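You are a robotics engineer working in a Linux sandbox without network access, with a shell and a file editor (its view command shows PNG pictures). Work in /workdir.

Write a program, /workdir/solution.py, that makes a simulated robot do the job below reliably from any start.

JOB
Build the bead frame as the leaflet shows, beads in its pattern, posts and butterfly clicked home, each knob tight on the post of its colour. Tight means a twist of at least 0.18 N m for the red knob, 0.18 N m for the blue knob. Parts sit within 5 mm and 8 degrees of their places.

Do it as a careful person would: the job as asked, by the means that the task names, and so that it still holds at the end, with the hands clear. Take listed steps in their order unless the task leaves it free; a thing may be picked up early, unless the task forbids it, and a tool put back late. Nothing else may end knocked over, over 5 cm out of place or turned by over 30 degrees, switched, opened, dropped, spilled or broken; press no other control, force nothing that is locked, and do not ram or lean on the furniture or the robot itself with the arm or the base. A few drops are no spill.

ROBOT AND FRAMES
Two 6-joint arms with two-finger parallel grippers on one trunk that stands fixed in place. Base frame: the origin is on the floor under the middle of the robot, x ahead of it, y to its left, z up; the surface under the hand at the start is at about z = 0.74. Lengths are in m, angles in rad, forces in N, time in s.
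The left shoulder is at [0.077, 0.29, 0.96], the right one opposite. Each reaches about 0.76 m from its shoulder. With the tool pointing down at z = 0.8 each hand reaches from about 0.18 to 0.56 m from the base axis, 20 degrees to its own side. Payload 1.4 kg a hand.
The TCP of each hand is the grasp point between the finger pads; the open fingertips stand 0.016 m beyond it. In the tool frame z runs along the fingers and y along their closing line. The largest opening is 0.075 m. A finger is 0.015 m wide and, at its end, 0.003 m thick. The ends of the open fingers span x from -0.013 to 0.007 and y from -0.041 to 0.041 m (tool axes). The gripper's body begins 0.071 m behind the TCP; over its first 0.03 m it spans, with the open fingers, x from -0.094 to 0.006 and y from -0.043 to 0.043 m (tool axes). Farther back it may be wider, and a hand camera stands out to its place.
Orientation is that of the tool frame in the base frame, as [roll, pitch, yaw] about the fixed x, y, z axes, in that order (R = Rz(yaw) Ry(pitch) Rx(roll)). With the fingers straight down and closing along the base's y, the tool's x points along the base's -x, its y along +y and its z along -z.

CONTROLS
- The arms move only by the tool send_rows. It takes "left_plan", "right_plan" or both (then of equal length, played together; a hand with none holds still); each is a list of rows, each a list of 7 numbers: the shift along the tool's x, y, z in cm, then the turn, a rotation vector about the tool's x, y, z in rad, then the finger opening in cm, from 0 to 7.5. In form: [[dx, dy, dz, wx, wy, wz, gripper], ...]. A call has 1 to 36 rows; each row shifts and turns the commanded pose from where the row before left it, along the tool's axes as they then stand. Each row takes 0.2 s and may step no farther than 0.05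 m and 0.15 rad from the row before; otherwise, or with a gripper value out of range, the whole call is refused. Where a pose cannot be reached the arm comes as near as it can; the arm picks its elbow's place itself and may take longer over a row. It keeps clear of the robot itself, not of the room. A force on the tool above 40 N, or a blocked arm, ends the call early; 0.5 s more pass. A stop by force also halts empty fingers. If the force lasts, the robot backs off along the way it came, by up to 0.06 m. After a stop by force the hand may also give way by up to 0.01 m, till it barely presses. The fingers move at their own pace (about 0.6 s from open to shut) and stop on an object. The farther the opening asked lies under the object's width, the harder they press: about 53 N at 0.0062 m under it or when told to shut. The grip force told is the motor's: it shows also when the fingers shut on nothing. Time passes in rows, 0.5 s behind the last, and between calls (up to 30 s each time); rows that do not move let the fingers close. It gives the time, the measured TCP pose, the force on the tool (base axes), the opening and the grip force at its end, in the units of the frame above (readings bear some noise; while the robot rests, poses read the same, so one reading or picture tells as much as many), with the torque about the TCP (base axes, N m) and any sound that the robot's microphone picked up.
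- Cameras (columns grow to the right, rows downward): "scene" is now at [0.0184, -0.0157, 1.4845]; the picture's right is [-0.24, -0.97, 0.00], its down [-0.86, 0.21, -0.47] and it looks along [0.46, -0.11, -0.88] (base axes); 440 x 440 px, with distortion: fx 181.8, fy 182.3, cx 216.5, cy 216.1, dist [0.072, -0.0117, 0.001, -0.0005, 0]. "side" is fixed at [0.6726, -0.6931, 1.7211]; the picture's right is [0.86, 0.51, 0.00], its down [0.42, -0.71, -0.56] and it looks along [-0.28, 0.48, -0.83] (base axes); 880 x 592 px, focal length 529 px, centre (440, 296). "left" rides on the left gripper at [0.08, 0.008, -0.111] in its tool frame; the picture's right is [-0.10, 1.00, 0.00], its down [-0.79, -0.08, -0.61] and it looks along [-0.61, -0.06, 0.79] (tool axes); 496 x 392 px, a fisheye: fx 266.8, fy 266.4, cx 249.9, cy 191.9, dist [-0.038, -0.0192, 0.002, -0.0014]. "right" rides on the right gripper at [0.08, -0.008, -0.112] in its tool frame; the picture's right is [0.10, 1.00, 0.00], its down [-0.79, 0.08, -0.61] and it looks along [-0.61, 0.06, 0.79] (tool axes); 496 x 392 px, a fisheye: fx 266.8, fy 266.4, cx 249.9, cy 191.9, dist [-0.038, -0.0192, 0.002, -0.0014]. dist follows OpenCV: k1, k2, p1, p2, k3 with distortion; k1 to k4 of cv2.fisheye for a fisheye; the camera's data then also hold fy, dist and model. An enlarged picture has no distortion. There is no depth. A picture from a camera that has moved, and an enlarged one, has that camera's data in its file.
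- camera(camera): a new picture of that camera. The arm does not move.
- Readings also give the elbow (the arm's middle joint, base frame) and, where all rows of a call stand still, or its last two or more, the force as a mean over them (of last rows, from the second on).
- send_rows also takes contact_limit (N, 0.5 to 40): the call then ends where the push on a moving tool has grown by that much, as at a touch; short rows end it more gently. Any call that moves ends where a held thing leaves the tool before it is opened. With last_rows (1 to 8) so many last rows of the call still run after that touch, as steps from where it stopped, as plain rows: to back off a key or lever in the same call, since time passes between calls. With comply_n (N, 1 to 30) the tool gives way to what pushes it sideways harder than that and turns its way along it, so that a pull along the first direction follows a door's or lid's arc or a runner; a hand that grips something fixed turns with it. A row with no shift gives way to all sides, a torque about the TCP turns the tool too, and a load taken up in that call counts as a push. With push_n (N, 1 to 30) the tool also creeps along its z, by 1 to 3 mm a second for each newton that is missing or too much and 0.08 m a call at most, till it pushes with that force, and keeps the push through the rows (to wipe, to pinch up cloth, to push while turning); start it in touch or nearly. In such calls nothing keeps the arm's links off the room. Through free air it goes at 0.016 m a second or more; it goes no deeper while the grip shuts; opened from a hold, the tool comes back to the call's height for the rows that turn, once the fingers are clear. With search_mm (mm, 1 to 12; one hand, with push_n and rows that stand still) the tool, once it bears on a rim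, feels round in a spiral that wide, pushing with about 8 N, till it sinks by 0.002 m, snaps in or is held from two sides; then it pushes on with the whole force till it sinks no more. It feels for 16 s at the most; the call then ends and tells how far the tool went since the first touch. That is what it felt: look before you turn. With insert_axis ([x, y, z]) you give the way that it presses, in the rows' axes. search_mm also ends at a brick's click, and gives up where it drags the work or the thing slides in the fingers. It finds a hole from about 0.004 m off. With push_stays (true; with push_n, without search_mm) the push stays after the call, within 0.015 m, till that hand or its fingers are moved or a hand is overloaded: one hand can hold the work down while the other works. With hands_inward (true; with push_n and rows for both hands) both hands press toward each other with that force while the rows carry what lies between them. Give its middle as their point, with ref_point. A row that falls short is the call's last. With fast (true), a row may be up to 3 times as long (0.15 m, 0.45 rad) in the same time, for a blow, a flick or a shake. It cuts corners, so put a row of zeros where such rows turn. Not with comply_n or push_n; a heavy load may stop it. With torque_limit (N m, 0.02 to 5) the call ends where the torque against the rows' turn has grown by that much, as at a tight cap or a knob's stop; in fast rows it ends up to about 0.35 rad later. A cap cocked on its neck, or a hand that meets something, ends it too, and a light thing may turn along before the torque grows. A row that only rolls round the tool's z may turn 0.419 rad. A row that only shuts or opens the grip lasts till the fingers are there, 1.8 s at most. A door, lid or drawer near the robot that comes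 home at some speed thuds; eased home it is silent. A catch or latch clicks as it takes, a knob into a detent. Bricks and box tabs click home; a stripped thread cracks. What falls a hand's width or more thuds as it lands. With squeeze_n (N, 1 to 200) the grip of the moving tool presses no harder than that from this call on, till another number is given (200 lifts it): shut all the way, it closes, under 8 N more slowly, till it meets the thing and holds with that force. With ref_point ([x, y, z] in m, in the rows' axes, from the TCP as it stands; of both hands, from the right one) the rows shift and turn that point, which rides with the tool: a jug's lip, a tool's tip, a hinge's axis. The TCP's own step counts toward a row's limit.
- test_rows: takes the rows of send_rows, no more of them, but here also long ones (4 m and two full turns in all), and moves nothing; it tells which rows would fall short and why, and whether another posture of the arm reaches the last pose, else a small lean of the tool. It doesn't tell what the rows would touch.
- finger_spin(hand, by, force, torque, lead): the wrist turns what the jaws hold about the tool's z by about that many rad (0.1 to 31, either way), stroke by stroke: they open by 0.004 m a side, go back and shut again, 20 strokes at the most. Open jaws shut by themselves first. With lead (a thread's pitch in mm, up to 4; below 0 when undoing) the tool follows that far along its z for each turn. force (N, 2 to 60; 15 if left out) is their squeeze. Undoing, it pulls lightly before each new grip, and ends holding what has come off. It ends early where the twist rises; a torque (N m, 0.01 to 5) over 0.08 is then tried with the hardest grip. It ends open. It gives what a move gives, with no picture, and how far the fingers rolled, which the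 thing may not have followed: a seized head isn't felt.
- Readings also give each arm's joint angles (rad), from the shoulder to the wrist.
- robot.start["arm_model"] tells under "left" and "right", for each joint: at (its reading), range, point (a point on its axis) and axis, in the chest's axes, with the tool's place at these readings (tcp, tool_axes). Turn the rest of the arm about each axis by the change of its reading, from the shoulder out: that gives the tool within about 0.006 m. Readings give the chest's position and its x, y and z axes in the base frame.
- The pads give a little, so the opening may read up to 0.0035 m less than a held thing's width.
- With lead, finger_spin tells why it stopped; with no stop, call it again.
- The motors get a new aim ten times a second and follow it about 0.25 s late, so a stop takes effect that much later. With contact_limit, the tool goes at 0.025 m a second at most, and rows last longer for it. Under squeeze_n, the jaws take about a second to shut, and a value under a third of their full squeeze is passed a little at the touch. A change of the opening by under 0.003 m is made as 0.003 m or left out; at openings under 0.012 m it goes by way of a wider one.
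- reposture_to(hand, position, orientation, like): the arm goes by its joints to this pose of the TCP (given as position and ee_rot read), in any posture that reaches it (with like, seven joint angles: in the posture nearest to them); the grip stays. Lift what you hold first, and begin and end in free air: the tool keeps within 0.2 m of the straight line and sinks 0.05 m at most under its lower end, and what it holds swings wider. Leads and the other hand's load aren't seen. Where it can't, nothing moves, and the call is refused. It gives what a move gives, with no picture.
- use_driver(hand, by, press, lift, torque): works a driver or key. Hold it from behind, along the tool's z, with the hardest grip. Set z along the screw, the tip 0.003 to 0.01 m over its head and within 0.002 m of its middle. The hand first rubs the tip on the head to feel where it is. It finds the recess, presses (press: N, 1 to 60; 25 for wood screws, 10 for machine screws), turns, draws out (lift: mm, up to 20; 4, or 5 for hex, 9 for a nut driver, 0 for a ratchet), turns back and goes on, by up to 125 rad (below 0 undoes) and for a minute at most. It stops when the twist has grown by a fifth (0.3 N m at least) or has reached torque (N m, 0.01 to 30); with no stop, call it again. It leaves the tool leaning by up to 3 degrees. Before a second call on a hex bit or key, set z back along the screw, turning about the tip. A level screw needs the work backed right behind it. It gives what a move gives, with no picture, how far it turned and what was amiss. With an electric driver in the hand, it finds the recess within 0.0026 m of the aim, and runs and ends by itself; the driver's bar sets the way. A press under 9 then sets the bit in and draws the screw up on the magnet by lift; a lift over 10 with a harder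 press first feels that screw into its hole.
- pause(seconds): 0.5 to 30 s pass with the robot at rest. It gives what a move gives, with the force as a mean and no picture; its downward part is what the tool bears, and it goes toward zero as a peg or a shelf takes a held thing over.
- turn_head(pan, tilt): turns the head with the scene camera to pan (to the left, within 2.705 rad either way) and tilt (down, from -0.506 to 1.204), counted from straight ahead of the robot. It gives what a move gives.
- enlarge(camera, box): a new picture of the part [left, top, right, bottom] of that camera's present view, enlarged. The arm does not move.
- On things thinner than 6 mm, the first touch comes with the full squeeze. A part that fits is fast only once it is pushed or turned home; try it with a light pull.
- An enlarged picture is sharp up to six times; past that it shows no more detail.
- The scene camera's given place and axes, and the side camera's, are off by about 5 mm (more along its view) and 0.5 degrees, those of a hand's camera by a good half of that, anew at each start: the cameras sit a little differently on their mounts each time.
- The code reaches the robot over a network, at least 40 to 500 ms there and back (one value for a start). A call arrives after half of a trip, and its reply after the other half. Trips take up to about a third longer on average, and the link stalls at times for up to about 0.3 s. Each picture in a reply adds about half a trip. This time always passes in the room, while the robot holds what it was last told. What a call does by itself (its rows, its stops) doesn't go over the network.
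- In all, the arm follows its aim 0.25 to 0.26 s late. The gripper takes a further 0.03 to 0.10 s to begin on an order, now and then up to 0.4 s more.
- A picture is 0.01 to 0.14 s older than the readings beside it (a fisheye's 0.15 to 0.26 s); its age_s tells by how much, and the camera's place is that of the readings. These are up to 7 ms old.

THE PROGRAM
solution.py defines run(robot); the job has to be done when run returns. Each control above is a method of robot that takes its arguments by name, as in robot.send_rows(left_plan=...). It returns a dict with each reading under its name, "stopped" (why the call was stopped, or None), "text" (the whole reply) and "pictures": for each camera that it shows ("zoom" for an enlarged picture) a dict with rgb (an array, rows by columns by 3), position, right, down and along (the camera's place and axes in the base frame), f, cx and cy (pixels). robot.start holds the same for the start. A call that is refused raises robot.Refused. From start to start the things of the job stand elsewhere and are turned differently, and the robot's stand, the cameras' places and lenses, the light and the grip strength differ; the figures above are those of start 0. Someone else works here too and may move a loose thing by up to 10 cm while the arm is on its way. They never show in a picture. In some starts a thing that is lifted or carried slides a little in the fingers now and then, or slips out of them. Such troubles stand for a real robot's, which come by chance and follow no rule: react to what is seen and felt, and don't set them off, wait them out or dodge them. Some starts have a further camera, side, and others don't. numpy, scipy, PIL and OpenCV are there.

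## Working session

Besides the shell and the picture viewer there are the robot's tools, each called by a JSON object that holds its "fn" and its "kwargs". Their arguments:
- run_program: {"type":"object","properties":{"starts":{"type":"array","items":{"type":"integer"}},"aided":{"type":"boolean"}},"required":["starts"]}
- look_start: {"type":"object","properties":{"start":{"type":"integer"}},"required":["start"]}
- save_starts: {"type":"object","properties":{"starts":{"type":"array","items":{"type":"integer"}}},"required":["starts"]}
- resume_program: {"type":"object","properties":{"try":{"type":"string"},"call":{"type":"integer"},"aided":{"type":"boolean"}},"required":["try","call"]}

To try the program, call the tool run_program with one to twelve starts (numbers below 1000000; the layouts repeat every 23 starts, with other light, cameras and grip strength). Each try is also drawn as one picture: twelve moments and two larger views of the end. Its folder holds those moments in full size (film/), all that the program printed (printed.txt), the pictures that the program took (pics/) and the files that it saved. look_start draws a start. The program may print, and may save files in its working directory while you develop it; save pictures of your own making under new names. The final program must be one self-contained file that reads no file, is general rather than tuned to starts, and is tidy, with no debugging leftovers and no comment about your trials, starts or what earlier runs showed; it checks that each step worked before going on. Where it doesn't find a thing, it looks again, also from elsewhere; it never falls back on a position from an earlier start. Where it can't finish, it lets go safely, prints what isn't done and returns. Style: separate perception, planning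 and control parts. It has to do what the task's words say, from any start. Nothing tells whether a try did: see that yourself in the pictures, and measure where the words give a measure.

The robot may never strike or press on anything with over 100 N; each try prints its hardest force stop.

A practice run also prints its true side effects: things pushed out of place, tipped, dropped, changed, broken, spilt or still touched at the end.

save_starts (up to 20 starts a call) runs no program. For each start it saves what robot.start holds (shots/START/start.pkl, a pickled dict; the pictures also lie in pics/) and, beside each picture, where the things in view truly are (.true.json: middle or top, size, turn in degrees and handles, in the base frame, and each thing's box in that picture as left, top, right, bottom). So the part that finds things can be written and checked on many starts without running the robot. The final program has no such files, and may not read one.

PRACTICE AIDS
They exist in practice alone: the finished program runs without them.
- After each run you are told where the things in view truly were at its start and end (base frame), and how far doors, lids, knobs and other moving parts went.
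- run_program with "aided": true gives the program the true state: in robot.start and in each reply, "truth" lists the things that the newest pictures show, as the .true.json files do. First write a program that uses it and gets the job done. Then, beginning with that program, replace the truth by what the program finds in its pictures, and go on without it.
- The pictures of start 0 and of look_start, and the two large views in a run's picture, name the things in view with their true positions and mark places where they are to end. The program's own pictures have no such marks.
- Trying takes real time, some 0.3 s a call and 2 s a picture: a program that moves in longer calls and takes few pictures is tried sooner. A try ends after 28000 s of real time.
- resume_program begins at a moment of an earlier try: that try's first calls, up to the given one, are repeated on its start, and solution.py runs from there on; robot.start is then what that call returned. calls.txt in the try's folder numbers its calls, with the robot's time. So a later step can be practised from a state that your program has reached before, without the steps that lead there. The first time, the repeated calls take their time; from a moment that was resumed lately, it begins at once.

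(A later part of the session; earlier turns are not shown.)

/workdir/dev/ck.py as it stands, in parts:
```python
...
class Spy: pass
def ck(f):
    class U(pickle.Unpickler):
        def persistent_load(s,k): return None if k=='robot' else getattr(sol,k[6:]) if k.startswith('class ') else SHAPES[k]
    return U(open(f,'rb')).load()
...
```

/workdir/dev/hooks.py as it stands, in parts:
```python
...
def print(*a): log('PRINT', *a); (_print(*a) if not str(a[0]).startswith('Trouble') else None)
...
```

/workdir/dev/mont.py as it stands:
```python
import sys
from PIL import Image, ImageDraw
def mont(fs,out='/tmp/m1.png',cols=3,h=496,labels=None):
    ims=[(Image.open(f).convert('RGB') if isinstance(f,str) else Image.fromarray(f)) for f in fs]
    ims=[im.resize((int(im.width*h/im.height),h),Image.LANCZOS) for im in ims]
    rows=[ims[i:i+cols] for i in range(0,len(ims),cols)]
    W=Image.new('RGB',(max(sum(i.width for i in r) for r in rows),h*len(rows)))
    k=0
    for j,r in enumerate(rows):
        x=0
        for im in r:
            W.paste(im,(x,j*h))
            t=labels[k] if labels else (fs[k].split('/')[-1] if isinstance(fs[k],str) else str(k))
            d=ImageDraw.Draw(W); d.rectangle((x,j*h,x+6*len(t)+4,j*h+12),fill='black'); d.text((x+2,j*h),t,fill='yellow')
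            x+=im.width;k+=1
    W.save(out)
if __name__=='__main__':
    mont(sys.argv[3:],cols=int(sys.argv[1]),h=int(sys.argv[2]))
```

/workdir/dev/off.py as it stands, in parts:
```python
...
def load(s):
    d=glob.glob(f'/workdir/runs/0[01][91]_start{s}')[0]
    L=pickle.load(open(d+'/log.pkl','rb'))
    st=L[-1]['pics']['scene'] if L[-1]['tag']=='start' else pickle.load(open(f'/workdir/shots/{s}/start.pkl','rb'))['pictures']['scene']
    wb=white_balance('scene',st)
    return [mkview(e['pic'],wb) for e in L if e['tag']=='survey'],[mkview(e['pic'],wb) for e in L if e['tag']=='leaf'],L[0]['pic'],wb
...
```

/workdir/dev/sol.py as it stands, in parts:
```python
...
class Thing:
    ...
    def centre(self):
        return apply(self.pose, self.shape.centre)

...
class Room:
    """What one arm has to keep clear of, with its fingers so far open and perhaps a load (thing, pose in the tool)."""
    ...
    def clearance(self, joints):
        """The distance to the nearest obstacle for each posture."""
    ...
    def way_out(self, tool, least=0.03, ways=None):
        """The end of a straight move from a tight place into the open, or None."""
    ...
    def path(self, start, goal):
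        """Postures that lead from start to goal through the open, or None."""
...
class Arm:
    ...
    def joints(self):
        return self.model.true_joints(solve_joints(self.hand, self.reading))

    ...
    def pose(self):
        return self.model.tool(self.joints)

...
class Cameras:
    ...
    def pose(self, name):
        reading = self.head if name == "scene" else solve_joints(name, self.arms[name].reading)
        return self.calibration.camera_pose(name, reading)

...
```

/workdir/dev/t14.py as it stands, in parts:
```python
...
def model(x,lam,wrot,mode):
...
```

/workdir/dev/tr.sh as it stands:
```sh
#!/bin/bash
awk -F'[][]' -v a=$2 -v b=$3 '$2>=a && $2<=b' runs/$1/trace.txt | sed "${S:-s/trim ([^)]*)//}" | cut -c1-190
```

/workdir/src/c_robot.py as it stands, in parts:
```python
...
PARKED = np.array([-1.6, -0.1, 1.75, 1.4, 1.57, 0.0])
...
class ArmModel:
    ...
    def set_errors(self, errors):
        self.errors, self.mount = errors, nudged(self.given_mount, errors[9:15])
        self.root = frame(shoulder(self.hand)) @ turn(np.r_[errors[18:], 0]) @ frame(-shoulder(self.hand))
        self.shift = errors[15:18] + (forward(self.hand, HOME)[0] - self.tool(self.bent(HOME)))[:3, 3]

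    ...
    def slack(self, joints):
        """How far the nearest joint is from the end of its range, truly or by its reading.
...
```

```bash
cd /workdir && cat src/i_job.py; cat dev/hooks.py dev/ck.py dev/lg.sh build.sh
```

```text
# ======================================================================================
# The job.
# ======================================================================================

TWIST = 0.36                             # what a knob is tightened to: twice the twist asked for, as its reading is rough


class Aim:
    """A held part on its way down to its seat. The offset is what touches have taught."""

    def __init__(self, arm, base, step, seat):
        self.arm, self.base, self.step, self.seat, self.offset = arm, base, step, seat, np.zeros(3)

    def tool(self, height):
        """The tool's pose that holds the part so far above its seat."""
        return frame(self.offset + Z * height) @ self.base.pose @ self.seat @ inverse(self.arm.load.pose)

    @property
    def miss(self):
        """From the seat to the part, at the end that goes in."""
        thing = self.arm.load.thing
        foot = thing.shape.centre * (1 - np.sign(self.seat[2, 2]))
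        return apply(thing.pose, foot) - apply(self.base.pose @ self.seat, foot) - self.offset

    @property
    def wide(self):
        """The level miss, at the worse end of a long part."""
        turn_miss = difference(self.arm.pose, self.tool(0))[5]
        return np.linalg.norm(self.miss[:2]) + abs(turn_miss) * self.arm.load.thing.shape.corners[:, 0].max()

    @property
    def height(self):
        return self.miss[2]

    def learn(self, height):
        """The part has touched at this height. Pictures leave most doubt along the line of sight."""
        sight = unit((self.arm.pose @ self.arm.model.mount)[:3, 3] - apply(self.base.pose @ self.seat, Z * 0))
        self.offset = self.offset + sight * (self.height - height) / max(sight[2], 0.4)


class Job(Workshop):
    def __init__(self, robot):
        super().__init__(robot)
        self.steps, self.done = [], 0

    def persist(self, action, *arguments, tries=6):
        """Does the action, recovering and beginning it again when it runs into trouble."""
        for attempt in range(tries):
            try:
                if attempt and self.base:
                    self.recover()
                return action(*arguments)
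            except (Trouble, self.robot.Refused) as trouble:
                print(f"Trouble: {trouble}.")
        raise Trouble("the same step has failed again and again")

    def do(self):
        self.persist(self.survey, tries=3)
        self.steps = building_steps(self.pattern)
        self.persist(self.calibrate, 6)
        self.margin = 0.02
        self.persist(self.look_again)
        self.persist(self.set_up_base)
        self.persist(self.calibrate, 3)
        for step in self.steps:
            self.persist(self.build, step)
            self.done += 1

    # ---- getting things ready ----

    def holder(self):
        return next((arm for arm in self.arms.values() if arm.load), None)

    def shift_thing(self, plan):
        if plan is None:
            raise Trouble("a thing that has to be moved is out of reach")
        self.put_down(self.take(plan), plan.end)

    def empty_hand(self):
        """Puts what is held on a free place of the table."""
        arm = self.holder()
        if arm:
            load = arm.load
            self.check_load(arm)
            pose = resting_place(self.models, arm.hand, load, self.others(load.thing), self.table)
            if pose is None:
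                raise Trouble(f"there is no place to put the {load.thing.kind}")
            self.put_down(arm, pose)

    def set_up_base(self):
        """Puts the base where both hands can work on it from above."""
        self.empty_hand()
        sites = building_sites(self.models, self.base, self.things, self.table)
        if not sites:
            raise Trouble("there is no room to build in")
        site, in_way = sites[0]
        for thing in in_way:
            goal = next(step for step in self.steps if step.kind == thing.kind).goal(site)
            self.shift_thing(stopover(self.models, thing, self.others(thing), self.table, goal, [Thing("base", site)]))
        self.shift_thing(Planner(self.models, self.base, self.others(self.base)).transfer(Goal([site], 0.02)))

    def fetch(self, step):
        """Gets a part for the step into a hand that can build it in."""
        goal, arm = step.goal(self.base.pose), self.holder()
        if arm and arm.load.thing.kind == step.kind and self.check_load(arm) and self.end_for(arm, goal) is not None:
            return arm
        self.empty_hand()
        for _ in range(4):
            loose = sorted(self.loose(step.kind), key=lambda thing: reaches(self.models, thing.centre).min())
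            plans = [plan for thing in loose if (plan := Planner(self.models, thing, self.others(thing)).transfer(goal))]
            if plans:
                return self.take(min(plans, key=lambda plan: plan.cost))
            if not loose:
                break
            self.shift_thing(next(filter(None, (
                stopover(self.models, thing, self.others(thing), self.table, goal) for thing in loose)), None))
        raise Trouble(f"no {step.kind} can be brought to its place")

    # ---- aiming ----

    def end_for(self, arm, goal):
        load = arm.load
        return Planner(self.models, load.thing, self.others(load.thing)).best_end(arm.hand, inverse(load.pose), load.width, goal)

    def hover(self, arm, step):
        """Brings the load to above its place, and measures it and the frame."""
        goal = step.goal(self.base.pose)
        for _ in range(2):
            end = self.end_for(arm, goal)
            if end is None:
                raise Trouble(f"the {step.kind} sits too far askew in the hand")
            aim = Aim(arm, self.base, step, inverse(self.base.pose) @ end)
            tool, before = aim.tool(goal.rise + 0.016), arm.load.pose
            if step.kind != "rail":
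                tool = showing_pose(self.room(arm), tool, arm.load, self.others(arm.load.thing), self.base.pose[:3, 1])
            self.travel(arm, arm.model.solve(tool))
            self.check_load(arm)
            if gap(before, arm.load.pose)[0] < 0.008 and gap(before, arm.load.pose)[1] < 0.1:
                break
        if not self.sight(aim):
            raise Trouble("the frame is not where it was seen")
        return aim

    def sight(self, aim, just_seen=False):
        """Measures the frame under the load. The rail hides it from the hand's camera, so the head's looks at both."""
        if aim.step.kind == "rail":
            return self.check_frame("scene", just_seen) and self.watch_load(aim.arm)
        return self.check_frame(aim.arm.hand, just_seen)

    def align(self, aim):
        """Sinks to just above the first touch, looking and correcting on the way."""
        arm, rise = aim.arm, aim.step.depth + HOVER
        arm.creep(aim.tool(rise + 0.010), aim.tool(rise + 0.006))
        for extra in (0.002, 0.0, -0.001, -0.002):
            self.sight(aim, True)
            if extra == 0 and aim.step.kind != "rail":
                self.check_load(arm)
            log('  miss', mm(np.r_[aim.miss, difference(arm.pose, aim.tool(0))[3:]]))
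            if extra <= 0 and aim.wide < (0.0015 if aim.step.slide else 0.0008):
                break
            arm.creep(aim.tool(rise + extra))

    def aim_at_rod(self, aim):
        """A rod leans a little in its hole; this aims a bead at its top."""
        rod = min((thing for thing in self.things if thing.kind == "rod"),
                  key=lambda thing: np.linalg.norm(thing.centre - (self.base.pose @ aim.seat)[:3, 3]))
        foot, top = sorted(apply(rod.pose, np.outer((0, ROD_LENGTH), Z)), key=lambda point: point[2])
        pose = self.examine(aim.arm.hand, rod, spread(rod.pose, [0.0003] * 3, (0.015, 0.015, 0.001), pivot=foot + Z * ROD_DEPTH / 2))
        if pose is not None:
            aim.offset = np.clip(apply(pose @ inverse(rod.pose), top) - top, -0.004, 0.004) * (1, 1, 0)

    # ---- building in ----

    def bear_down(self, aim, height, force=5):
        """Sinks with a light push till the part goes no farther or is at this height."""
        for _ in range(5):
            before = aim.height
            aim.arm.press(force, rows=int(np.clip((before - height) / 0.002, 4, 16)))
            log('  bear', mm(np.r_[aim.miss, 0, 0, 0]))
            if before - aim.height < 0.001 or aim.height < height + 0.002 and aim.step.slide:
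                break

    def draw_out(self, aim):
        aim.arm.glide(raised(aim.arm.pose, max(0.004, aim.step.depth + HOVER + 0.008 - aim.height)), step=0.008)

    def plug_in(self, aim):
        """Sets a part into its hole, or over its stud, as far as a light push takes it."""
        step = aim.step
        for _ in range(5):
            self.align(aim)
            self.bear_down(aim, step.short - 0.002)
            if step.short + 0.003 < aim.height < step.depth - 0.006:
                self.bear_down(aim, step.short, 9)
            if aim.height < step.short + min(0.005, (step.depth - step.short) / 2):
                return
            aim.learn(step.depth - 0.0005)
            log('LEARNED', aim.offset * 1000)
            self.draw_out(aim)
            self.check_load(aim.arm)
        raise Trouble(f"the {step.kind} does not go in")

    def thread_on(self, aim):
        """Puts a bead over its rod, and takes it down as far as the hand has room."""
        arm, step, load = aim.arm, aim.step, aim.arm.load
        for _ in range(4):
            self.aim_at_rod(aim)
            self.align(aim)
            self.bear_down(aim, step.depth - 0.016)
            if aim.height > step.depth - 0.010:
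                arm.press(6, 6)
                self.bear_down(aim, step.depth - 0.016)
            if aim.height < step.depth - 0.010:
                break
            self.draw_out(aim)
            self.check_load(arm)
        else:
            raise Trouble(f"the {step.kind} does not go over the rod")
        planner = Planner(self.models, load.thing, self.others(load.thing))
        height = planner.descent(arm.hand, inverse(load.pose), load.width, self.base.pose @ aim.seat, step.goal(self.base.pose))[1]
        aim.offset = np.zeros(3)
        arm.glide(aim.tool(min(height, step.depth - 0.02) + 0.002), step=0.005, contact_limit=14)
        log('  release', mm(np.r_[aim.miss, 0, 0, 0]), height)

    def click_home(self, aim, snaps):
        """Pushes harder and harder till the part is heard to snap in."""
        arm, start = aim.arm, aim.arm.pose
        for force in (12, 17, 22, 26, 30):
            if arm.snaps > snaps or np.linalg.norm(difference(arm.pose, start)[:2]) > 0.006:
                break
            arm.press(force)
            log('  click', force, mm(np.r_[aim.miss, 0, 0, 0]))
        arm.press(1)
        if arm.snaps == snaps:
            raise Trouble(f"the {aim.step.kind} has not clicked home")

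    def set_in(self, step):
        """Fetches a part and puts it in its place; a knob is left on the start of its thread, still in the fingers."""
        arm = self.fetch(step)
        aim, snaps = self.hover(arm, step), arm.snaps
        try:
            (self.thread_on if step.slide else self.plug_in)(aim)
            if step.kind.endswith(("post", "butterfly")):
                self.click_home(aim, snaps)
        except Trouble:
            if arm.width > arm.load.width - 0.008:
                self.draw_out(aim)
            raise
        step.part = arm.load.thing
        step.part.seat = raised(aim.seat, step.short * step.kind.endswith("knob"))
        self.set_base(self.base.pose)
        if step.kind.endswith("knob"):
            arm.load = None
        else:
            self.let_go(arm)
        return arm

    def grip_knob(self, arm, knob):
        """Shuts the fingers on a knob on its stud, with the wrist wound back for a stroke."""
        arm.fingers(0.050)
        if np.linalg.norm(arm.pose[:3, 3] - knob.centre) > 0.03:
            tools = about_knob(knob, np.arange(0, 360, 10) * DEG)
            tool = tools[np.argmax(arm.model.slack(arm.model.solve(tools)))]
            self.travel(arm, arm.model.solve(raised(tool, 0.03)))
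            self.follow_knob(arm, knob)
            arm.creep(*between(arm.pose, stroke(arm.model, knob, arm.pose, 1)[0], 3))
        arm.glide(*stroke(arm.model, knob, arm.pose, 1)[::2], swing=0.14)
        self.follow_knob(arm, knob)
        arm.creep(stroke(arm.model, knob, arm.pose, 1)[0])
        arm.fingers(0)

    def follow_knob(self, arm, knob):
        """Measures how far down the knob has come, and where it has taken the frame."""
        pose = self.examine(arm.hand, knob, spread(knob.pose, [0.003] * 3, (0.006, 0.006, 0.3), pivot=knob.centre))
        if pose is None:
            raise Trouble(f"the {knob.kind} is not to be seen on its stud")
        knob.seat = flat(*knob.seat[:2, 3], heading(inverse(self.base.pose) @ pose), pose[2, 3] - self.base.pose[2, 3])
        self.set_base(shift(*(pose - knob.pose)[:2, 3]) @ self.base.pose)

    def tighten(self, arm, tools, drag):
        """Turns through a stroke in small steps; true as soon as the twist has got high enough."""
        twists = [0.0]
        for tool in tools[1:]:
            twists.append(arm.glide(tool, swing=0.14)[arm.hand + "_moment"][2] - drag)
            if np.mean(twists[-2:]) > TWIST:
                break
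        log('  twists', np.round(twists, 2))
        return np.mean(twists[-2:]) > TWIST

    def screw_tight(self, arm, step):
        """Turns the knob down in long strokes, and from near its seat on in small steps till it is tight."""
        knob, drags, resists = step.part, [0.08], False
        for number in range(24):
            if number or arm.opening:
                self.grip_knob(arm, knob)
            height, tools = knob.seat[2, 3] - step.seat[2, 3], stroke(arm.model, knob, arm.pose, -1)[::2]
            log('  stroke', round(height * 1000, 2), resists, drags[-1])
            if height > 0.0035 and not resists:
                push = {"push_n": 3} if height > step.short - 0.002 else {}
                reply = arm.glide(*tools, swing=0.14, torque_limit=0.25, **push)
                drags.append(reply[arm.hand + "_moment"][2])
                resists = bool(reply["stopped"]) or drags[-1] > 0.22
            elif self.tighten(arm, tools, np.clip(np.median(drags), 0.04, 0.15)):
                arm.fingers(0.050)
                self.back_away(arm, 0.03)
                knob.seat = frame(step.seat[:3, 3], knob.seat[:3, :3])
                return
            else:
                resists = False
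        raise Trouble(f"the {knob.kind} does not get tight")

    def build(self, step):
        """Does one step of the leaflet, or what is left of it after a mishap."""
        if step.part and sum(thing.kind == step.kind for thing in self.things) < KIT[step.kind]:
            self.things.append(step.part)
        if step.part in self.things:
            arm = min(self.arms.values(), key=lambda arm: arm.model.reach(step.part.centre))
        else:
            arm = self.set_in(step)
        try:
            if step.kind.endswith("knob"):
                self.screw_tight(arm, step)
            self.inspect(arm, step)
        except Trouble:
            self.things.remove(step.part)
            raise

    def inspect(self, arm, step):
        """Looks whether the part, now let go, sits in its place."""
        part = step.part
        for _ in self.viewpoints(arm, part, 3):
            if self.check_frame(arm.hand) and self.find_again(arm, part):
                off = part.centre - apply(self.base.pose @ step.seat, part.shape.centre)
                log('RESULT', part.kind, mm(np.r_[off, 0, 0, 0]))
                self.set_base(self.base.pose)
                if np.abs(off).max() < 0.005:
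                    return
        raise Trouble(f"the {part.kind} is not in its place")

    def wind_up(self):
        """Leaves the hands empty and clear, and says what is left to do."""
        for action in [self.empty_hand] + [functools.partial(self.park, arm) for arm in self.arms.values()]:
            try:
                action()
            except (Trouble, self.robot.Refused) as trouble:
                print(f"Trouble: {trouble}.")
        left = [step.kind for step in self.steps[self.done:]] if self.steps else ["everything"]
        print("Not built in: " + ", ".join(left) + "." if left else "The bead frame is built.")


def run(robot):
    job = Job(robot)
    try:
        job.do()
    except Trouble as trouble:
        print(f"Giving up: {trouble}.")
    job.wind_up()
# ---------------- dev hooks (not part of the final program) ----------------
import pickle, time, traceback, base64, zlib
from PIL import Image
np.set_printoptions(precision=4, suppress=True, linewidth=200)
LOGF = open('log.txt', 'w'); CALLS = [0, 0.0]; VIEWS = []
def log(*a):
    LOGF.write(f'[{CALLS[0]} {CALLS[1]:.0f}s] ' + ' '.join(str(x) for x in a) + '\n'); LOGF.flush()
def mm(d): return '(' + ' '.join(f'{v*1000:.1f}' for v in d[:3]) + ' | ' + ' '.join(f'{v/DEG:.1f}' for v in d[3:]) + ')'
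class Spy:
    def __init__(s, r): s.__dict__['r'] = r
    def __getattr__(s, n):
        f = getattr(s.r, n)
        if n in ('start', 'Refused'): return f
        def g(**k):
            r = f(**k); CALLS[0] += 1; CALLS[1] = r.get('t', CALLS[1])
            if 'truth' in r: watch(r['truth'])
            extra = [l for l in r['text'].split('\n') if l and not l.startswith(('left', 'right', 't:', 'chest', 'head'))]
            opts = {a: b for a, b in k.items() if not a.endswith('_plan') and a != 'insert_axis'}
            if n not in ('enlarge', 'camera', 'turn_head') and (extra or r['stopped']):
                h = k.get('hand') or ('left' if 'left_plan' in k else 'right')
                log('  call', n, h, opts, 'F', r.get(h + '_ft_force'), 'w', r.get(h + '_width'), ' / '.join(extra)[:420])
            return r
        return g
_fit = fit_outline; QUIET = [False]
def overlay(view, solids, poses):
    im = np.ascontiguousarray(np.clip(view.rgb, 0, 255).astype(np.uint8))
    for pose, col in poses:
        for s in solids:
            if view.local(apply(pose, s.corners))[:, 2].min() > 0.01:
                cv2.polylines(im, [np.round(np.clip(view.silhouette(pose, s), -3000, 3000) * 8).astype(np.int32)], True, col, 1, cv2.LINE_AA, 3)
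    return im
def kind_of(solids):
    return next((k for k, s in SHAPES.items() if solids[0] is s.solids[0]), '?')
def keep(view, tag, **k):
    VIEWS.append(dict(tag=tag, rgb=np.clip(view.raw, 0, 255).astype(np.uint8), focal=view.focal, middle=view.middle, pose=view.pose, **k))
    pickle.dump(VIEWS, open('views.pkl', 'wb'))
_vinit = View.__init__
def vinit(s, rgb, *a, **k): _vinit(s, rgb, *a, **k); s.raw = rgb
View.__init__ = vinit
def traced(cls, *names):
    for n in names:
        def wrap(f, n=n):
            def g(s, *a, **k):
                log(n, *[getattr(x, 'kind', getattr(x, 'hand', '')) for x in a]); return f(s, *a, **k)
            return g
        setattr(cls, n, wrap(getattr(cls, n)))
def checkpoint(w, tag=''):
    class P(pickle.Pickler):
        def persistent_id(s, o):
            if isinstance(o, Spy): return 'robot'
            if isinstance(o, Shape): return next(k for k, v in SHAPES.items() if v is o)
            if isinstance(o, type) and o.__name__ in globals(): return 'class ' + o.__name__
    import io
    for l in w.cameras.lenses.values(): l['rgb'] = np.zeros(l['rgb'].shape[:2] + (0,), np.uint8)
    f = io.BytesIO(); P(f, 2).dump(w); open(f'ck{CALLS[0]:04d}.pkl', 'wb').write(f.getvalue()); log('CHECKPOINT', tag)
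def restore(robot, blob, call):
    import io
    class U(pickle.Unpickler):
        def persistent_load(s, k): return robot if k == 'robot' else globals()[k[6:]] if k.startswith('class ') else SHAPES[k]
    CALLS[0] = call
    return U(io.BytesIO(zlib.decompress(base64.b64decode(blob)))).load()
def snap(w, name, points, pad, tag):
    v = w.cameras.look(name, points, pad); Image.fromarray(np.clip(v.raw, 0, 255).astype(np.uint8)).save(f's{CALLS[0]:04d}_{tag}.jpg', quality=90); return v
_locate = locate
def locate(view, solids, pose, doubt, others=(), turns=(0,)):
    f = _locate(view, solids, pose, doubt, others, turns); k = kind_of(solids)
    log('  fit', k, mm(difference(f.pose, pose)), f'sup {f.support:.2f} n {f.seen}')
    Image.fromarray(overlay(view, solids, [(pose, (255, 0, 255)), (f.pose, (0, 255, 255))])).save(f'f{CALLS[0]:04d}_{k.replace(" ", "")}.jpg', quality=88)
    return f
RESUME = None
TRACEF = open('trace.txt', 'w'); _finish = Arm.finish
def finish(s, reply, options):
    r = read_pose(reply, s.hand)
    TRACEF.write(f"[{CALLS[0]}] {s.hand} at {r[:3,3].round(4)} read-cmd {mm(difference(r, s.command))} trim {mm(s.trim)} F {reply[s.hand+'_ft_force']} M {reply[s.hand+'_moment']} w {reply[s.hand+'_width']} {'PUSH' if 'push_n' in options else ''} {'STOP' if reply['stopped'] else ''}\n"); TRACEF.flush()
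    return _finish(s, reply, options)
Arm.finish = finish
_refine = Workshop.refine
def refine(s, name, solids, pose, others, doubt, start, otherwise=None):
    views = s.cameras.close_ups(name, [(start, solid) for solid in solids], others)
    f = views and fit_outline(views, solids, pose, doubt, others, 8.0, start); k = kind_of(solids)
    if f:
        log('  refine', k, len(views), mm(difference(f.pose, start)), f'sup {f.support:.2f} n {f.seen:.0f} z {f.pose[2,3]:.4f}')
        Image.fromarray(np.hstack([overlay(v, solids, [(f.pose, (0, 255, 255))]) for v in views])).save(f'r{CALLS[0]:04d}_{k.replace(" ", "")}.jpg', quality=85)
    return f.pose if f and f.support > 0.55 else otherwise
Workshop.refine = refine
def side_snap(w, points, tag, pad=0.0):
    if not hasattr(side_snap, 'p'): side_snap.p = w.robot.camera(camera='side')['pictures']['side']
    p = side_snap.p; v = View(p['rgb'], p['f'], (p['cx'], p['cy']), given_pose(p)); px = v.pixels(points)
    c = (px.min(0)+px.max(0))/2; h = max(np.ptp(px, axis=0).max()/2, 40)
    z = w.robot.enlarge(camera='side', box=[int(x) for x in (*c-h, *c+h)])['pictures']['zoom']
    Image.fromarray(z['rgb']).save(f's{CALLS[0]:04d}_{tag}.jpg', quality=92)
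TRUTH = {}
def watch(things):
    for name in {t['name'] for t in things}:
        for t in (t for t in things if t['name'] == name):
            c = np.array(t['centre']); known = TRUTH.setdefault(name, [])
            if not any(np.linalg.norm(c - k) < 0.004 for k in known):
                known.append(c)
                if CALLS[0] > 30: log('    truth', name, t['centre'], 'yaw', t.get('yaw'), 'tilt', t.get('tilt'))
_print = print
def print(*a): log('PRINT', *a); (_print(*a) if not str(a[0]).startswith('Trouble') else None)
_build = Job.build
def build(s, step):
    log('BUILD', s.done, step.kind); _build(s, step); s.done += 1; checkpoint(s, 'built %d' % s.done); s.done -= 1
Job.build = build
traced(Workshop, 'take', 'put_down', 'recover', 'look_again', 'calibrate')
traced(Job, 'hover', 'set_up_base', 'empty_hand')
_la = Workshop.look_again
def look_again(s):
    old = list(s.things); _la(s)
    log('  gone', [(t.kind, t.centre.round(3).tolist()) for t in old if t not in s.things], 'new', [(t.kind, t.centre.round(3).tolist(), round(lean(t.pose) / DEG), round(t.merit, 2)) for t in s.things if t not in old],
        'missing', [k for k, n in KIT.items() if sum(t.kind == k for t in s.things) < n], 'base', s.base.pose[:2, 3], round(heading(s.base.pose) / DEG, 1))
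    top = LAST_TOP[0]; im = np.ascontiguousarray(np.clip(top.rgb, 0, 255).astype(np.uint8))
    for b in bodies_of(s.things): cv2.polylines(im, [np.round(np.clip(top.silhouette(*b), -3000, 3000) * 8).astype(np.int32)], True, (0, 255, 255), 1, cv2.LINE_AA, 3)
    Image.fromarray(im).save(f't{CALLS[0]:04d}_top.jpg', quality=88)
Workshop.look_again = look_again
LAST_TOP = [None]; _top_view = top_view
def top_view(*a, **k): LAST_TOP[0] = _top_view(*a, **k); return LAST_TOP[0]
_take = Workshop.take
def take(s, plan):
    t = plan.thing.pose @ plan.grasp
    log('  plan', plan.hand, plan.thing.kind, plan.thing.centre.round(3), 'slant', round(np.arccos(-t[2, 2]) / DEG), 'cost', round(plan.cost, 1), 'to', plan.end[:3, 3].round(3)); return _take(s, plan)
Workshop.take = take
_run = run
def run(robot):
    t0 = time.time()
    try:
        if RESUME:
            job = restore(Spy(robot), *RESUME)
            for t in job.things: t.__dict__.setdefault('failed_grasps', [])
            if 'patch' in globals(): patch(job)
            try:
                for step in job.steps[job.done:]:
                    job.persist(job.build, step); job.done += 1
            except Trouble as trouble: print('Giving up', trouble)
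            job.wind_up()
        else: _run(Spy(robot))
    except Exception:
        log(traceback.format_exc()); _print(traceback.format_exc()[-400:])
    log('real', round(time.time() - t0), 'cpu', round(time.process_time()))
from off import *
import sol,io
class Spy: pass
def ck(f):
    class U(pickle.Unpickler):
        def persistent_load(s,k): return None if k=='robot' else getattr(sol,k[6:]) if k.startswith('class ') else SHAPES[k]
    return U(open(f,'rb')).load()
from PIL import Image
def pic(w,f,hand):
    p=json.load(open(f+'.json'));rgb=np.array(Image.open(f+'.png').convert('RGB'))
    rd=given_pose(p);bl=[]
    if hand!='scene':
        a=w.arms[hand];a.reading=rd@inverse(a.model.given_mount);rd=solve_joints(hand,a.reading);bl=[(a.pose,s) for s in gripper_solids(a.width)]
        if a.load: a.load.thing.pose=a.pose@a.load.pose
    return View(rgb*w.cameras.gains[hand],p['f'],(p['cx']-.5,p['cy']-.5),w.cameras.calibration.camera_pose(hand,rd),bl)
def mm(d): return '(' + ' '.join(f'{v*1000:.1f}' for v in d[:3]) + ' | ' + ' '.join(f'{v/DEG:.1f}' for v in d[3:]) + ')'
#!/bin/bash
# lg.sh RUN [from [to]]: condensed log
awk -F'[][ ]' -v a=${2:-0} -v b=${3:-99999} '$2>=a && $2<=b' runs/$1/log.txt | grep -v "${X:-  fit\|refine\|  miss\|  bear\|CHECKPOINT\|empty_hand\| take \|hover\|release\|  click\|stroke\|twists}" | cut -c1-${W:-210}
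#!/bin/bash
# ./build.sh [dev files] [runs/X/ckNNNN.pkl]: joins src/*.py into solution.py (and dev/sol.py for offline tests)
cd /workdir
python3 - "$@" <<'PY'
import sys,glob,base64,zlib
s='\n\n'.join(open(f).read().rstrip('\n')+'\n' for f in sorted(glob.glob('src/*.py')))
open('dev/sol.py','w').write(s)
if not sys.argv[1:]: s=''.join(l for l in s.splitlines(True) if not l.lstrip().startswith('log('))
if sys.argv[1:]!=['-n']:
    for f in sys.argv[1:]:
        if f.endswith('.pkl'): s+=f"\nRESUME=({base64.b64encode(zlib.compress(open(f,'rb').read()))!r},{int(f[-8:-4])})\n"
        else: s+='\n\n'+open(f).read()
    open('solution.py','w').write(s)
    compile(s,'solution.py','exec')
PY
```

```bash
cd /workdir && ./build.sh -n && cat dev/off.py dev/dry.py dev/t4.py && dev/lg.sh 031_start4 130 420 | tail -50
```

```text
import os;os.environ['OMP_NUM_THREADS']='1';os.environ['OPENBLAS_NUM_THREADS']='1'
from sol import *
import pickle,time,json,glob,sys
from mont import mont
np.set_printoptions(precision=4,suppress=True,linewidth=200)
def mkview(p,wb): return View(p['rgb']*wb,p['f'],(p['cx']-.5,p['cy']-.5),given_pose(p))
def load(s):
    d=glob.glob(f'/workdir/runs/0[01][91]_start{s}')[0]
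    L=pickle.load(open(d+'/log.pkl','rb'))
    st=L[-1]['pics']['scene'] if L[-1]['tag']=='start' else pickle.load(open(f'/workdir/shots/{s}/start.pkl','rb'))['pictures']['scene']
    wb=white_balance('scene',st)
    return [mkview(e['pic'],wb) for e in L if e['tag']=='survey'],[mkview(e['pic'],wb) for e in L if e['tag']=='leaf'],L[0]['pic'],wb
def truth(s):
    th={}
    for f in glob.glob(f'/workdir/shots/{s%23}/pics/*.true.json'):
        for t in json.load(open(f))['things']: th[(t['name'],tuple(t['centre']))]=t
    return list(th.values())
def draw(view,things,k=1):
    im=np.ascontiguousarray(np.clip(view.rgb,0,255).astype(np.uint8))
    if k!=1: im=cv2.resize(im,None,fx=k,fy=k)
    for t in things:
        for b in (t.bodies() if isinstance(t,Thing) else [t]):
            cv2.polylines(im,[np.round(((np.clip(view.silhouette(*b),-3000,3000)+.5)*k-.5)*8).astype(np.int32)],True,(0,255,255),1,cv2.LINE_AA,3)
    return im
from scenes import *
import sol
PAT=[['ball','cube','drum'],['drum','ball','cube'],['cube','drum','ball']]
M={h:ArmModel(h,np.eye(4)) for h in SIDES}
def desc(p):
    t0=p.thing.pose@p.grasp
    return f"{p.hand[0].upper()}{np.degrees(np.arccos(-t0[2,2])):.0f}"
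def dry(s):
    T,table=scene(s);t0=time.time();out=[]
    miss=[k for k,n in KIT.items() if sum(t.kind==k for t in T)<n]
    base=[t for t in T if t.kind=='base'][0]
    oth=lambda t:[o for o in T if o is not t]
    sites=building_sites(M,base,T,table)
    if not sites: print(s,'NO SITE');return
    site,way=sites[0];steps=building_steps(PAT)
    out.append(f"site({site[0,3]:.2f},{site[1,3]:.2f},{heading(site)/DEG:.0f})")
    for t in way:
        goal=[st for st in steps if st.kind==t.kind][0].goal(site)
        p=stopover(M,t,oth(t),table,goal,[Thing('base',site)])
        if not p: out.append('NOCLEAR '+t.kind);continue
        t.pose=p.end;out.append(f'~{t.kind}:{desc(p)}({p.end[0,3]:.2f},{p.end[1,3]:.2f})')
    p=Planner(M,base,oth(base)).transfer(Goal([site],0.02))
    out.append('base:'+(desc(p) if p else 'FAIL'));base.pose=site
    for st in steps:
        goal=st.goal(site)
        for k in range(3):
            loose=[t for t in T if t.kind==st.kind and t.seat is None]
            if not loose: break
            plans=[(Planner(M,t,oth(t))) for t in loose];plans=[(pl.transfer(goal),pl) for pl in plans];plans=[x for x in plans if x[0]]
            if plans:
                p,pl=min(plans,key=lambda x:x[0].cost);ab=pl.descent(p.hand,p.grasp,p.width,p.end,goal)[1]
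                out.append(f"{st.kind.split()[-1][:4]}:{desc(p)}"+(f'^{ab*100:.0f}' if ab else ''));p.thing.pose=p.end;p.thing.seat=st.seat;break
            for t in sorted(loose,key=lambda t:reaches(M,t.centre).min()):
                p=stopover(M,t,oth(t),table,goal)
                if p: break
            if not p:
                out.append(f'FAIL {st.kind} {t.centre[:2].round(2)} r={reaches(M,t.centre).min():.3f}');t.pose=goal.poses[0];t.seat=st.seat;break
            t.pose=p.end;out.append(f'~{t.kind}:{desc(p)}({p.end[0,3]:.2f},{p.end[1,3]:.2f})')
    if os.environ.get('V'): print(' '.join(out))
    print(s,miss or '',out[0],'moves',sum(o[0]=='~' for o in out),[o for o in out if 'FAIL' in o or 'NOCL' in o],f'{time.time()-t0:.0f}s',flush=True)
if __name__=='__main__':
    print(len(FINGER_SKIN),len(HAND_SKIN['left']))
    for s in map(int,sys.argv[1:]): dry(s)
from off import *
ims=[];stats={}
for s in map(int,sys.argv[1:]):
    sv,lv,full,wb=load(s);t0=time.time()
    top=top_view(sv);table=find_table(top)
    axes=LOOKING_DOWN@turn(X*50*DEG)[:3,:3]
    lf=stitch(lv,axes,1000,(700,350),(1200,650))
    pose,m=find_leaflet(lf);pat,pose=read_pattern(lf,pose)
    known=find_kit(top,[Thing('leaflet',pose)],table);out=''
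    for kind,n in KIT.items():
        f=[t for t in known if t.kind==kind]
        out+=f' {kind[:5]}:'+','.join(f'{t.merit*100:.0f}'+('' if lean(t.pose)<.2 else 'L') for t in f)+'?'*(n-len(f))
    print(s,table.ravel().round(2)[[0,1,3]],pose[:2,3].round(2),round(heading(pose)/DEG),round(m,2),pat and ' '.join(''.join(k[0] for k in l) for l in pat),out,round(time.time()-t0))
    if '?' in out or not pat: ims.append(draw(top,known)[150:,100:1350])
    pickle.dump(([(t.kind,t.pose) for t in known],table,pat),open(f'/tmp/scene{s%23}.pkl','wb'))
    for t in known[1:]:
        for sol in t.shape.solids:
            if not sol.colour: continue
            bl=np.random.default_rng(0).dirichlet(np.full(8,.6),300)@sol.bounds;P=apply(t.pose,bl[sol.distance(bl)<-0.002])
            P=P[~hidden(top.eye,P,[b for b in bodies_of(known) if b[1] is not sol or b[0] is not t.pose],0.002)]
            if len(P)>5:
                x,y=chroma(sample(top.rgb,top.pixels(P)));stats.setdefault((t.kind,sol.colour),[]).append(np.c_[(np.degrees(np.arctan2(y,x))+40)%360-40,np.hypot(x,y)])
for k,v in stats.items():
    v=np.vstack(v);print(k,np.percentile(v[:,0],[2,10,50,90,98]).round(),np.percentile(v[:,1],[2,10,50,90,98]).round(2))
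if ims: mont(ims[:6],cols=2,h=450)
[255 437s]   plan left rod [0.537 0.275 0.827] slant 10 cost 0.1 to [ 0.321 -0.011  0.76 ]
[267 456s]     truth wooden rod [0.536, 0.273, 0.862] yaw 174.0 tilt 0
[268 459s]     truth wooden rod [0.358, -0.013, 0.891] yaw -146.0 tilt 1
[275 465s]     truth wooden rod [0.317, -0.012, 0.886] yaw -146.0 tilt 1
[276 466s]     truth wooden rod [0.318, -0.011, 0.881] yaw -146.0 tilt 0
[286 473s]     truth wooden rod [0.321, -0.013, 0.876] yaw -146.0 tilt 0
[295 483s]     truth wooden rod [0.32, -0.012, 0.843] yaw -146.0 tilt 0
[303 490s] RESULT rod (-0.8 -0.2 -0.9 | 0.0 0.0 0.0)
[303 490s] BUILD 2 rod
[303 490s]   plan left rod [0.544 0.339 0.827] slant 15 cost 0.1 to [0.319 0.051 0.761]
[316 510s]     truth wooden rod [0.543, 0.338, 0.861] yaw 174.0 tilt 0
[317 514s]     truth wooden rod [0.36, 0.05, 0.889] yaw -108.0 tilt 1
[323 519s]     truth wooden rod [0.32, 0.052, 0.884] yaw -107.0 tilt 1
[324 520s]     truth wooden rod [0.322, 0.052, 0.879] yaw -107.0 tilt 0
[328 524s]     truth wooden rod [0.321, 0.053, 0.875] yaw -107.0 tilt 1
[341 537s]     truth wooden rod [0.319, 0.052, 0.843] yaw -107.0 tilt 0
[350 543s] RESULT rod (-0.2 0.7 -1.0 | 0.0 0.0 0.0)
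[350 543s] BUILD 3 ball
[350 543s]   plan left ball [0.312 0.294 0.758] slant 25 cost 1.8 to [ 0.319 -0.077  0.785]
[363 565s]     truth ball bead [0.312, 0.294, 0.779] yaw -34.0 tilt 0
[364 570s]     truth ball bead [0.313, -0.078, 0.968] yaw -153.0 tilt 1
[371 576s]     truth ball bead [0.317, -0.078, 0.96] yaw -154.0 tilt 1
[372 577s]     truth ball bead [0.319, -0.077, 0.956] yaw -154.0 tilt 1
[376 580s]     truth ball bead [0.322, -0.076, 0.953] yaw -153.0 tilt 1
[385 589s]     truth ball bead [0.322, -0.077, 0.916] yaw -153.0 tilt 1
[386 594s]     truth ball bead [0.322, -0.076, 0.812] yaw -153.0 tilt 0
[387 595s]     truth ball bead [0.32, -0.076, 0.801] yaw -154.0 tilt 0
[394 597s] RESULT ball (0.7 -0.3 -1.7 | 0.0 0.0 0.0)
[394 597s] BUILD 4 cube
[394 597s]   plan left cube [0.377 0.397 0.76 ] slant 15 cost 2.2 to [ 0.321 -0.013  0.786]
[395 602s] PRINT Trouble: there is no clear way for the left arm.
[395 602s] recover
[396 605s] look_again
[396 605s] PRINT Trouble: there is no clear way for the left arm.
[396 605s] recover
[397 608s] look_again
[397 608s] PRINT Trouble: there is no clear way for the left arm.
[397 608s] recover
[398 610s] look_again
[398 610s] PRINT Trouble: there is no clear way for the left arm.
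[398 610s] recover
[399 613s] look_again
[399 613s] PRINT Trouble: there is no clear way for the left arm.
[399 613s] recover
[400 616s] look_again
[400 616s] PRINT Trouble: there is no clear way for the left arm.
[400 616s] PRINT Giving up: the same step has failed again and again.
[400 616s] PRINT Trouble: there is no clear way for the left arm.
[400 616s] PRINT Not built in: cube, drum, drum, ball, cube, cube, drum, ball, red post, blue post, rail, red knob, blue knob, butterfly.
[400 616s] real 421 cpu 98
```

```bash
cd /workdir && python3 - <<'EOF'
import re
s=open('dev/ck.py').read()
s=s.replace("    return U(open(f,'rb')).load()","    w=U(open(f,'rb')).load()\n    for m in w.models.values():\n        if not hasattr(m,'shift'): m.set_errors(m.errors)\n    return w")
open('dev/ck.py','w').write(s)
EOF
cd dev && python3 - <<'EOF'
from ck import *
w=ck('../runs/031_start4/ck0394.pkl')
a=w.arms['left']
print(a.joints, a.width,a.opening,a.pose[:3,3], a.model.slack(a.joints))
for op in (a.opening,0.053,0.075):
    r=Room(a.model,w.things,op,None,w.margin)
    print(op,r.clearance(np.array([a.joints,PARKED])))
    t=time.time();print(r.path(a.joints,PARKED),time.time()-t)
    print(r.way_out(a.pose,0.0))
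for t in w.things:
    r=Room(a.model,[t],0.053,None,0.05);print(t.kind,t.centre.round(3),r.clearance(a.joints[None]))
EOF
```

```text
[ 1.2344  0.7485  1.4855  0.8623  1.9978 -1.663 ] 0.0528 0.053 [ 0.3107 -0.0813  0.8434] 0.39603782966221623
0.053 [0.0127 0.032 ]
None 2.3822531700134277
[[ 0.8731  0.2498  0.4187  0.3082]
 [ 0.226  -0.9683  0.1062 -0.0819]
 [ 0.432   0.0019 -0.9019  0.8488]
 [ 0.      0.      0.      1.    ]]
0.053 [0.0127 0.032 ]
None 1.5634427070617676
[[ 0.8731  0.2498  0.4187  0.3082]
 [ 0.226  -0.9683  0.1062 -0.0819]
 [ 0.432   0.0019 -0.9019  0.8488]
 [ 0.      0.      0.      1.    ]]
0.075 [0.0205 0.032 ]
None 1.5318429470062256
[[ 0.8731  0.2498  0.4187  0.3107]
 [ 0.226  -0.9683  0.1062 -0.0813]
 [ 0.432   0.0019 -0.9019  0.8434]
 [ 0.      0.      0.      1.    ]]
leaflet [ 0.757 -0.151  0.871] [0.0297]
rail [ 0.349 -0.389  0.754] [0.0297]
stand [0.538 0.273 0.755] [0.0297]
red post [ 0.55  -0.282  0.842] [0.0297]
blue post [ 0.556 -0.345  0.842] [0.0297]
butterfly [ 0.565 -0.424  0.788] [0.0297]
rod [ 0.32  -0.076  0.844] [0.0191]
rod [0.321 0.052 0.843] [0.0297]
rod [ 0.321 -0.012  0.844] [0.0297]
cube [0.377 0.397 0.76 ] [0.0297]
cube [ 0.435 -0.26   0.758] [0.0297]
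cube [0.416 0.307 0.757] [0.0297]
drum [0.447 0.442 0.758] [0.0297]
drum [0.547 0.484 0.758] [0.0297]
ball [ 0.32  -0.077  0.804] [0.0127]
ball [0.399 0.216 0.758] [0.0297]
red knob [ 0.463 -0.508  0.75 ] [0.0297]
blue knob [ 0.444 -0.422  0.75 ] [0.0297]
stand [ 0.559 -0.359  0.755] [0.0297]
ball [ 0.437 -0.337  0.758] [0.0297]
drum [0.753 0.365 0.758] [0.0297]
base [ 0.321 -0.013  0.764] [0.0297]
```

```bash
cd /workdir && X="CHECKP\|truth" W=170 dev/lg.sh 031_start3 360 470 | head -70; ls runs/031_start3/*.jpg | sed -n '1,200p' | grep -E "0(3[6-9]|4[0-2])" | xargs -n1 basename | tr '\n' ' '
```

```text
[360 453s]   refine rod 1 (0.6 -0.5 1.0 | -0.0 0.0 -0.0) sup 0.96 n 173 z 0.7614
[360 453s] RESULT rod (0.1 0.4 -0.6 | 0.0 0.0 0.0)
[360 453s] BUILD 1 rod
[360 453s] empty_hand
[360 453s]   plan left rod [0.695 0.326 0.827] slant 45 cost 1.5 to [0.328 0.022 0.762]
[360 453s] take left
[364 460s]   fit rod (4.0 -0.3 1.5 | 0.1 0.1 0.7) sup 0.88 n 106.0
[365 460s]   refine rod 1 (0.3 -0.0 0.1 | 0.1 0.0 0.5) sup 0.96 n 176 z 0.7476
[367 462s]   fit rod (5.2 -0.2 1.1 | 0.3 -0.1 1.6) sup 0.90 n 105.0
[368 462s]   refine rod 1 (0.2 -0.1 -0.3 | 0.1 0.1 0.2) sup 0.93 n 182 z 0.7484
[373 467s] PRINT Trouble: a pose is out of the left arm's reach.
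[373 467s] recover
[374 468s] look_again
[383 471s]   fit base (1.8 -0.3 -0.5 | -0.0 -0.0 -0.1) sup 0.88 n 248.0
[383 471s]   gone [] new [] missing [] base [0.33  0.022] 89.8
[383 471s] BUILD 1 rod
[385 471s]   fit rod (2.7 1.7 -1.0 | 0.7 -0.6 -0.2) sup 0.76 n 71.0
[386 471s]   refine rod 1 (-1.6 -1.4 0.4 | -0.3 0.1 0.1) sup 0.81 n 177 z 0.9276
[386 471s] hover left rod
[389 478s]   fit rod (1.2 -0.3 0.0 | -0.3 -0.5 0.0) sup 0.81 n 73.0
[390 478s]   refine rod 1 (0.5 -0.6 0.1 | -0.2 -0.2 0.0) sup 0.78 n 166 z 0.8089
[391 478s]   fit base (0.2 3.5 1.6 | -0.0 0.0 -0.1) sup 0.86 n 36.0
[392 478s]   refine base 1 (-0.4 -2.1 -0.2 | 0.4 0.1 -0.0) sup 0.98 n 57 z 0.7413
[397 481s]   refine base 2 (-1.2 -1.2 -0.3 | 0.0 -0.1 0.2) sup 0.97 n 178 z 0.7410
[397 481s]   miss (-0.8 4.8 37.9 | 0.1 0.4 -0.0)
[400 483s]   refine base 2 (-0.6 -0.0 0.1 | 0.1 -0.0 0.0) sup 0.96 n 177 z 0.7411
[401 483s]   fit rod (0.5 -0.2 -0.1 | -0.1 -0.4 -0.0) sup 0.89 n 57.0
[402 483s]   refine rod 1 (0.7 -0.8 0.0 | -0.3 -0.4 0.0) sup 0.98 n 162 z 0.7948
[402 483s]   miss (0.8 -0.8 32.7 | -0.4 -0.5 -0.4)
[406 485s]   refine base 2 (0.5 -0.3 0.3 | -0.0 -0.0 -0.0) sup 0.99 n 185 z 0.7414
[406 485s]   miss (-0.9 -0.6 31.4 | -0.1 -0.0 0.0)
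[409 486s]   refine base 2 (0.7 0.4 -0.3 | -0.0 -0.0 0.1) sup 0.97 n 197 z 0.7411
[409 486s]   miss (-1.2 -0.6 30.8 | -0.0 0.1 0.1)
[411 491s]   bear (8.5 -6.2 17.0 | 0.0 0.0 0.0)
[412 494s]   bear (10.2 -7.1 16.7 | 0.0 0.0 0.0)
[413 496s]   bear (17.8 -12.2 16.3 | 0.0 0.0 0.0)
[413 496s] LEARNED [ 4.378  -2.7175 -6.2068]
[416 497s]   fit rod (-1.9 1.2 -0.5 | 0.1 0.7 -0.0) sup 0.82 n 62.0
[417 497s]   refine rod 1 (-1.3 0.7 -0.3 | 0.4 0.3 0.0) sup 0.91 n 164 z 0.7805
[421 499s]   refine base 2 (-0.3 -0.4 0.5 | 0.1 0.1 -0.1) sup 1.00 n 157 z 0.7416
[421 499s]   miss (1.4 0.8 35.4 | 0.2 -0.5 0.4)
[425 501s]   refine base 2 (0.7 0.6 -0.7 | -0.1 0.0 0.0) sup 0.96 n 159 z 0.7410
[426 501s]   fit rod (-1.5 0.9 -0.2 | 0.2 0.5 -0.0) sup 0.95 n 61.0
[427 501s]   refine rod 1 (-1.0 0.6 -0.0 | 0.4 0.4 0.0) sup 0.92 n 163 z 0.7908
[427 501s]   miss (-3.1 0.1 35.0 | 0.5 0.9 0.0)
[430 503s]   refine base 2 (0.6 -0.0 -0.1 | -0.1 -0.1 0.1) sup 0.99 n 146 z 0.7409
[430 503s]   miss (-0.9 1.5 30.9 | 0.3 0.4 -0.2)
[433 504s]   refine base 2 (-0.8 -1.5 -0.7 | 0.1 0.1 -0.2) sup 0.99 n 144 z 0.7402
[433 504s]   miss (0.1 2.2 31.3 | 0.2 0.1 -0.2)
[435 509s]   bear (10.1 -6.4 21.2 | 0.0 0.0 0.0)
[436 512s]   bear (12.9 -8.7 20.5 | 0.0 0.0 0.0)
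[436 512s] LEARNED [ 5.7745 -3.6045 -8.2193]
[438 513s]   fit rod (-3.0 0.8 -0.5 | 0.1 1.0 -0.0) sup 0.91 n 68.0
[439 513s]   refine rod 1 (-0.4 0.3 -0.2 | 0.1 -0.1 0.0) sup 0.80 n 157 z 0.7814
[443 515s]   refine base 2 (-0.3 0.6 1.1 | 0.1 0.1 0.1) sup 0.98 n 124 z 0.7413
[443 515s]   miss (0.8 -1.5 34.7 | -0.1 -0.3 0.1)
[446 516s]   refine base 1 (0.1 1.7 0.5 | 0.1 0.0 0.2) sup 0.98 n 98 z 0.7419
[447 516s]   fit rod (-1.7 1.5 -0.2 | 0.2 0.7 -0.0) sup 0.89 n 65.0
[448 516s]   refine rod 1 (-0.2 0.2 -0.1 | 0.2 -0.1 -0.0) sup 0.83 n 158 z 0.7885
[448 516s]   miss (-1.6 -0.3 33.8 | 0.2 0.5 -0.0)
[451 518s]   refine base 2 (-0.4 -0.0 -0.3 | -0.3 -0.0 -0.2) sup 1.00 n 111 z 0.7416
[451 518s]   miss (-1.6 -0.0 31.5 | 0.5 0.3 0.2)
[455 520s]   refine base 2 (1.0 0.1 -0.4 | -0.1 -0.0 0.1) sup 0.97 n 111 z 0.7412
[455 520s]   miss (-1.7 0.7 29.3 | 0.2 0.0 0.3)
[457 525s]   bear (8.3 -5.3 19.2 | 0.0 0.0 0.0)
[458 527s]   bear (10.9 -7.1 18.5 | 0.0 0.0 0.0)
[458 527s] LEARNED [  8.5504  -5.4047 -12.1901]
[461 528s]   fit rod (-2.2 1.6 -0.5 | 0.3 0.6 -0.0) sup 0.85 n 68.0
[462 528s]   refine rod 1 (0.2 -0.1 -0.1 | 0.1 -0.3 0.0) sup 0.71 n 168 z 0.7793
[466 531s]   refine base 1 (-0.2 -0.8 0.7 | 0.3 -0.1 -0.0) sup 0.99 n 77 z 0.7419
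f0364_rod.jpg f0367_rod.jpg f0383_base.jpg f0385_rod.jpg f0389_rod.jpg f0391_base.jpg f0401_rod.jpg f0416_rod.jpg f0426_rod.jpg r0360_rod.jpg r0365_rod.jpg r0368_rod.jpg r0386_rod.jpg r0390_rod.jpg r0392_base.jpg r0397_base.jpg r0400_base.jpg r0402_rod.jpg r0406_base.jpg r0409_base.jpg r0417_rod.jpg r0421_base.jpg r0425_base.jpg r0427_rod.jpg t0383_top.jpg 
```

```bash
cd /workdir && R=runs/031_start3; python3 dev/mont.py 4 420 $R/f0385_rod.jpg $R/r0386_rod.jpg $R/f0389_rod.jpg $R/r0390_rod.jpg $R/f0401_rod.jpg $R/r0402_rod.jpg $R/f0416_rod.jpg $R/r0427_rod.jpg; dev/tr.sh 031_start3 405 414; grep truth $R/log.txt | awk -F'[][ ]' '$2>=365 && $2<=430'
```

```text
[407] left at [0.3359 0.0297 0.8952] read-cmd (-1.3 3.9 1.8 | -0.4 0.4 -0.1)  F [-0.8, 1.3, 0.7] M [0.01, 0.01, 0.01] w 0.0086  
[410] left at [0.3365 0.0302 0.893 ] read-cmd (-1.4 4.1 1.2 | -0.3 0.6 0.1)  F [2.1, -1.8, 1.3] M [0.06, 0.06, -0.02] w 0.0086  
[411] left at [0.3423 0.0257 0.881 ] read-cmd (4.4 -0.4 -10.8 | -1.3 -1.2 0.2)  F [-0.9, 0.3, 8.3] M [0.07, 0.13, -0.05] w 0.0086 PUSH 
[412] left at [0.3436 0.0251 0.8807] read-cmd (5.8 -1.0 -0.3 | -1.5 -1.5 0.2)  F [-0.3, 0.8, 7.8] M [0.09, 0.1, -0.02] w 0.0086 PUSH 
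[413] left at [0.3487 0.0215 0.8798] read-cmd (10.9 -4.6 -0.9 | -2.4 -2.9 0.5)  F [-0.2, 0.1, 9.0] M [0.13, 0.11, -0.04] w 0.0086 PUSH 
[414] left at [0.349  0.0209 0.8826] read-cmd (-1.1 3.4 -13.7 | -0.1 0.3 0.1)  F [0.2, 1.3, -3.0] M [-0.1, -0.03, -0.02] w 0.0086  
[374 468s]     truth wooden rod [0.68, 0.324, 0.86] yaw -152.0 tilt 5
[374 468s]     truth wooden rod [0.717, 0.266, 0.827] yaw -152.0 tilt 0
[375 471s]     truth wooden rod [0.3, 0.39, 1.002] yaw -127.0 tilt 21
[387 478s]     truth wooden rod [0.367, 0.027, 0.895] yaw -178.0 tilt 6
[393 481s]     truth wooden rod [0.33, 0.025, 0.889] yaw -178.0 tilt 5
[394 481s]     truth wooden rod [0.328, 0.027, 0.885] yaw -178.0 tilt 5
[398 483s]     truth wooden rod [0.328, 0.022, 0.881] yaw -178.0 tilt 5
[410 488s]     truth wooden rod [0.327, 0.022, 0.876] yaw -178.0 tilt 4
[411 491s]     truth wooden rod [0.332, 0.018, 0.865] yaw -178.0 tilt 0
[413 496s]     truth wooden rod [0.338, 0.015, 0.865] yaw -178.0 tilt 4
[418 499s]     truth wooden rod [0.331, 0.021, 0.869] yaw -178.0 tilt 7
[419 499s]     truth wooden rod [0.331, 0.021, 0.877] yaw -178.0 tilt 7
```

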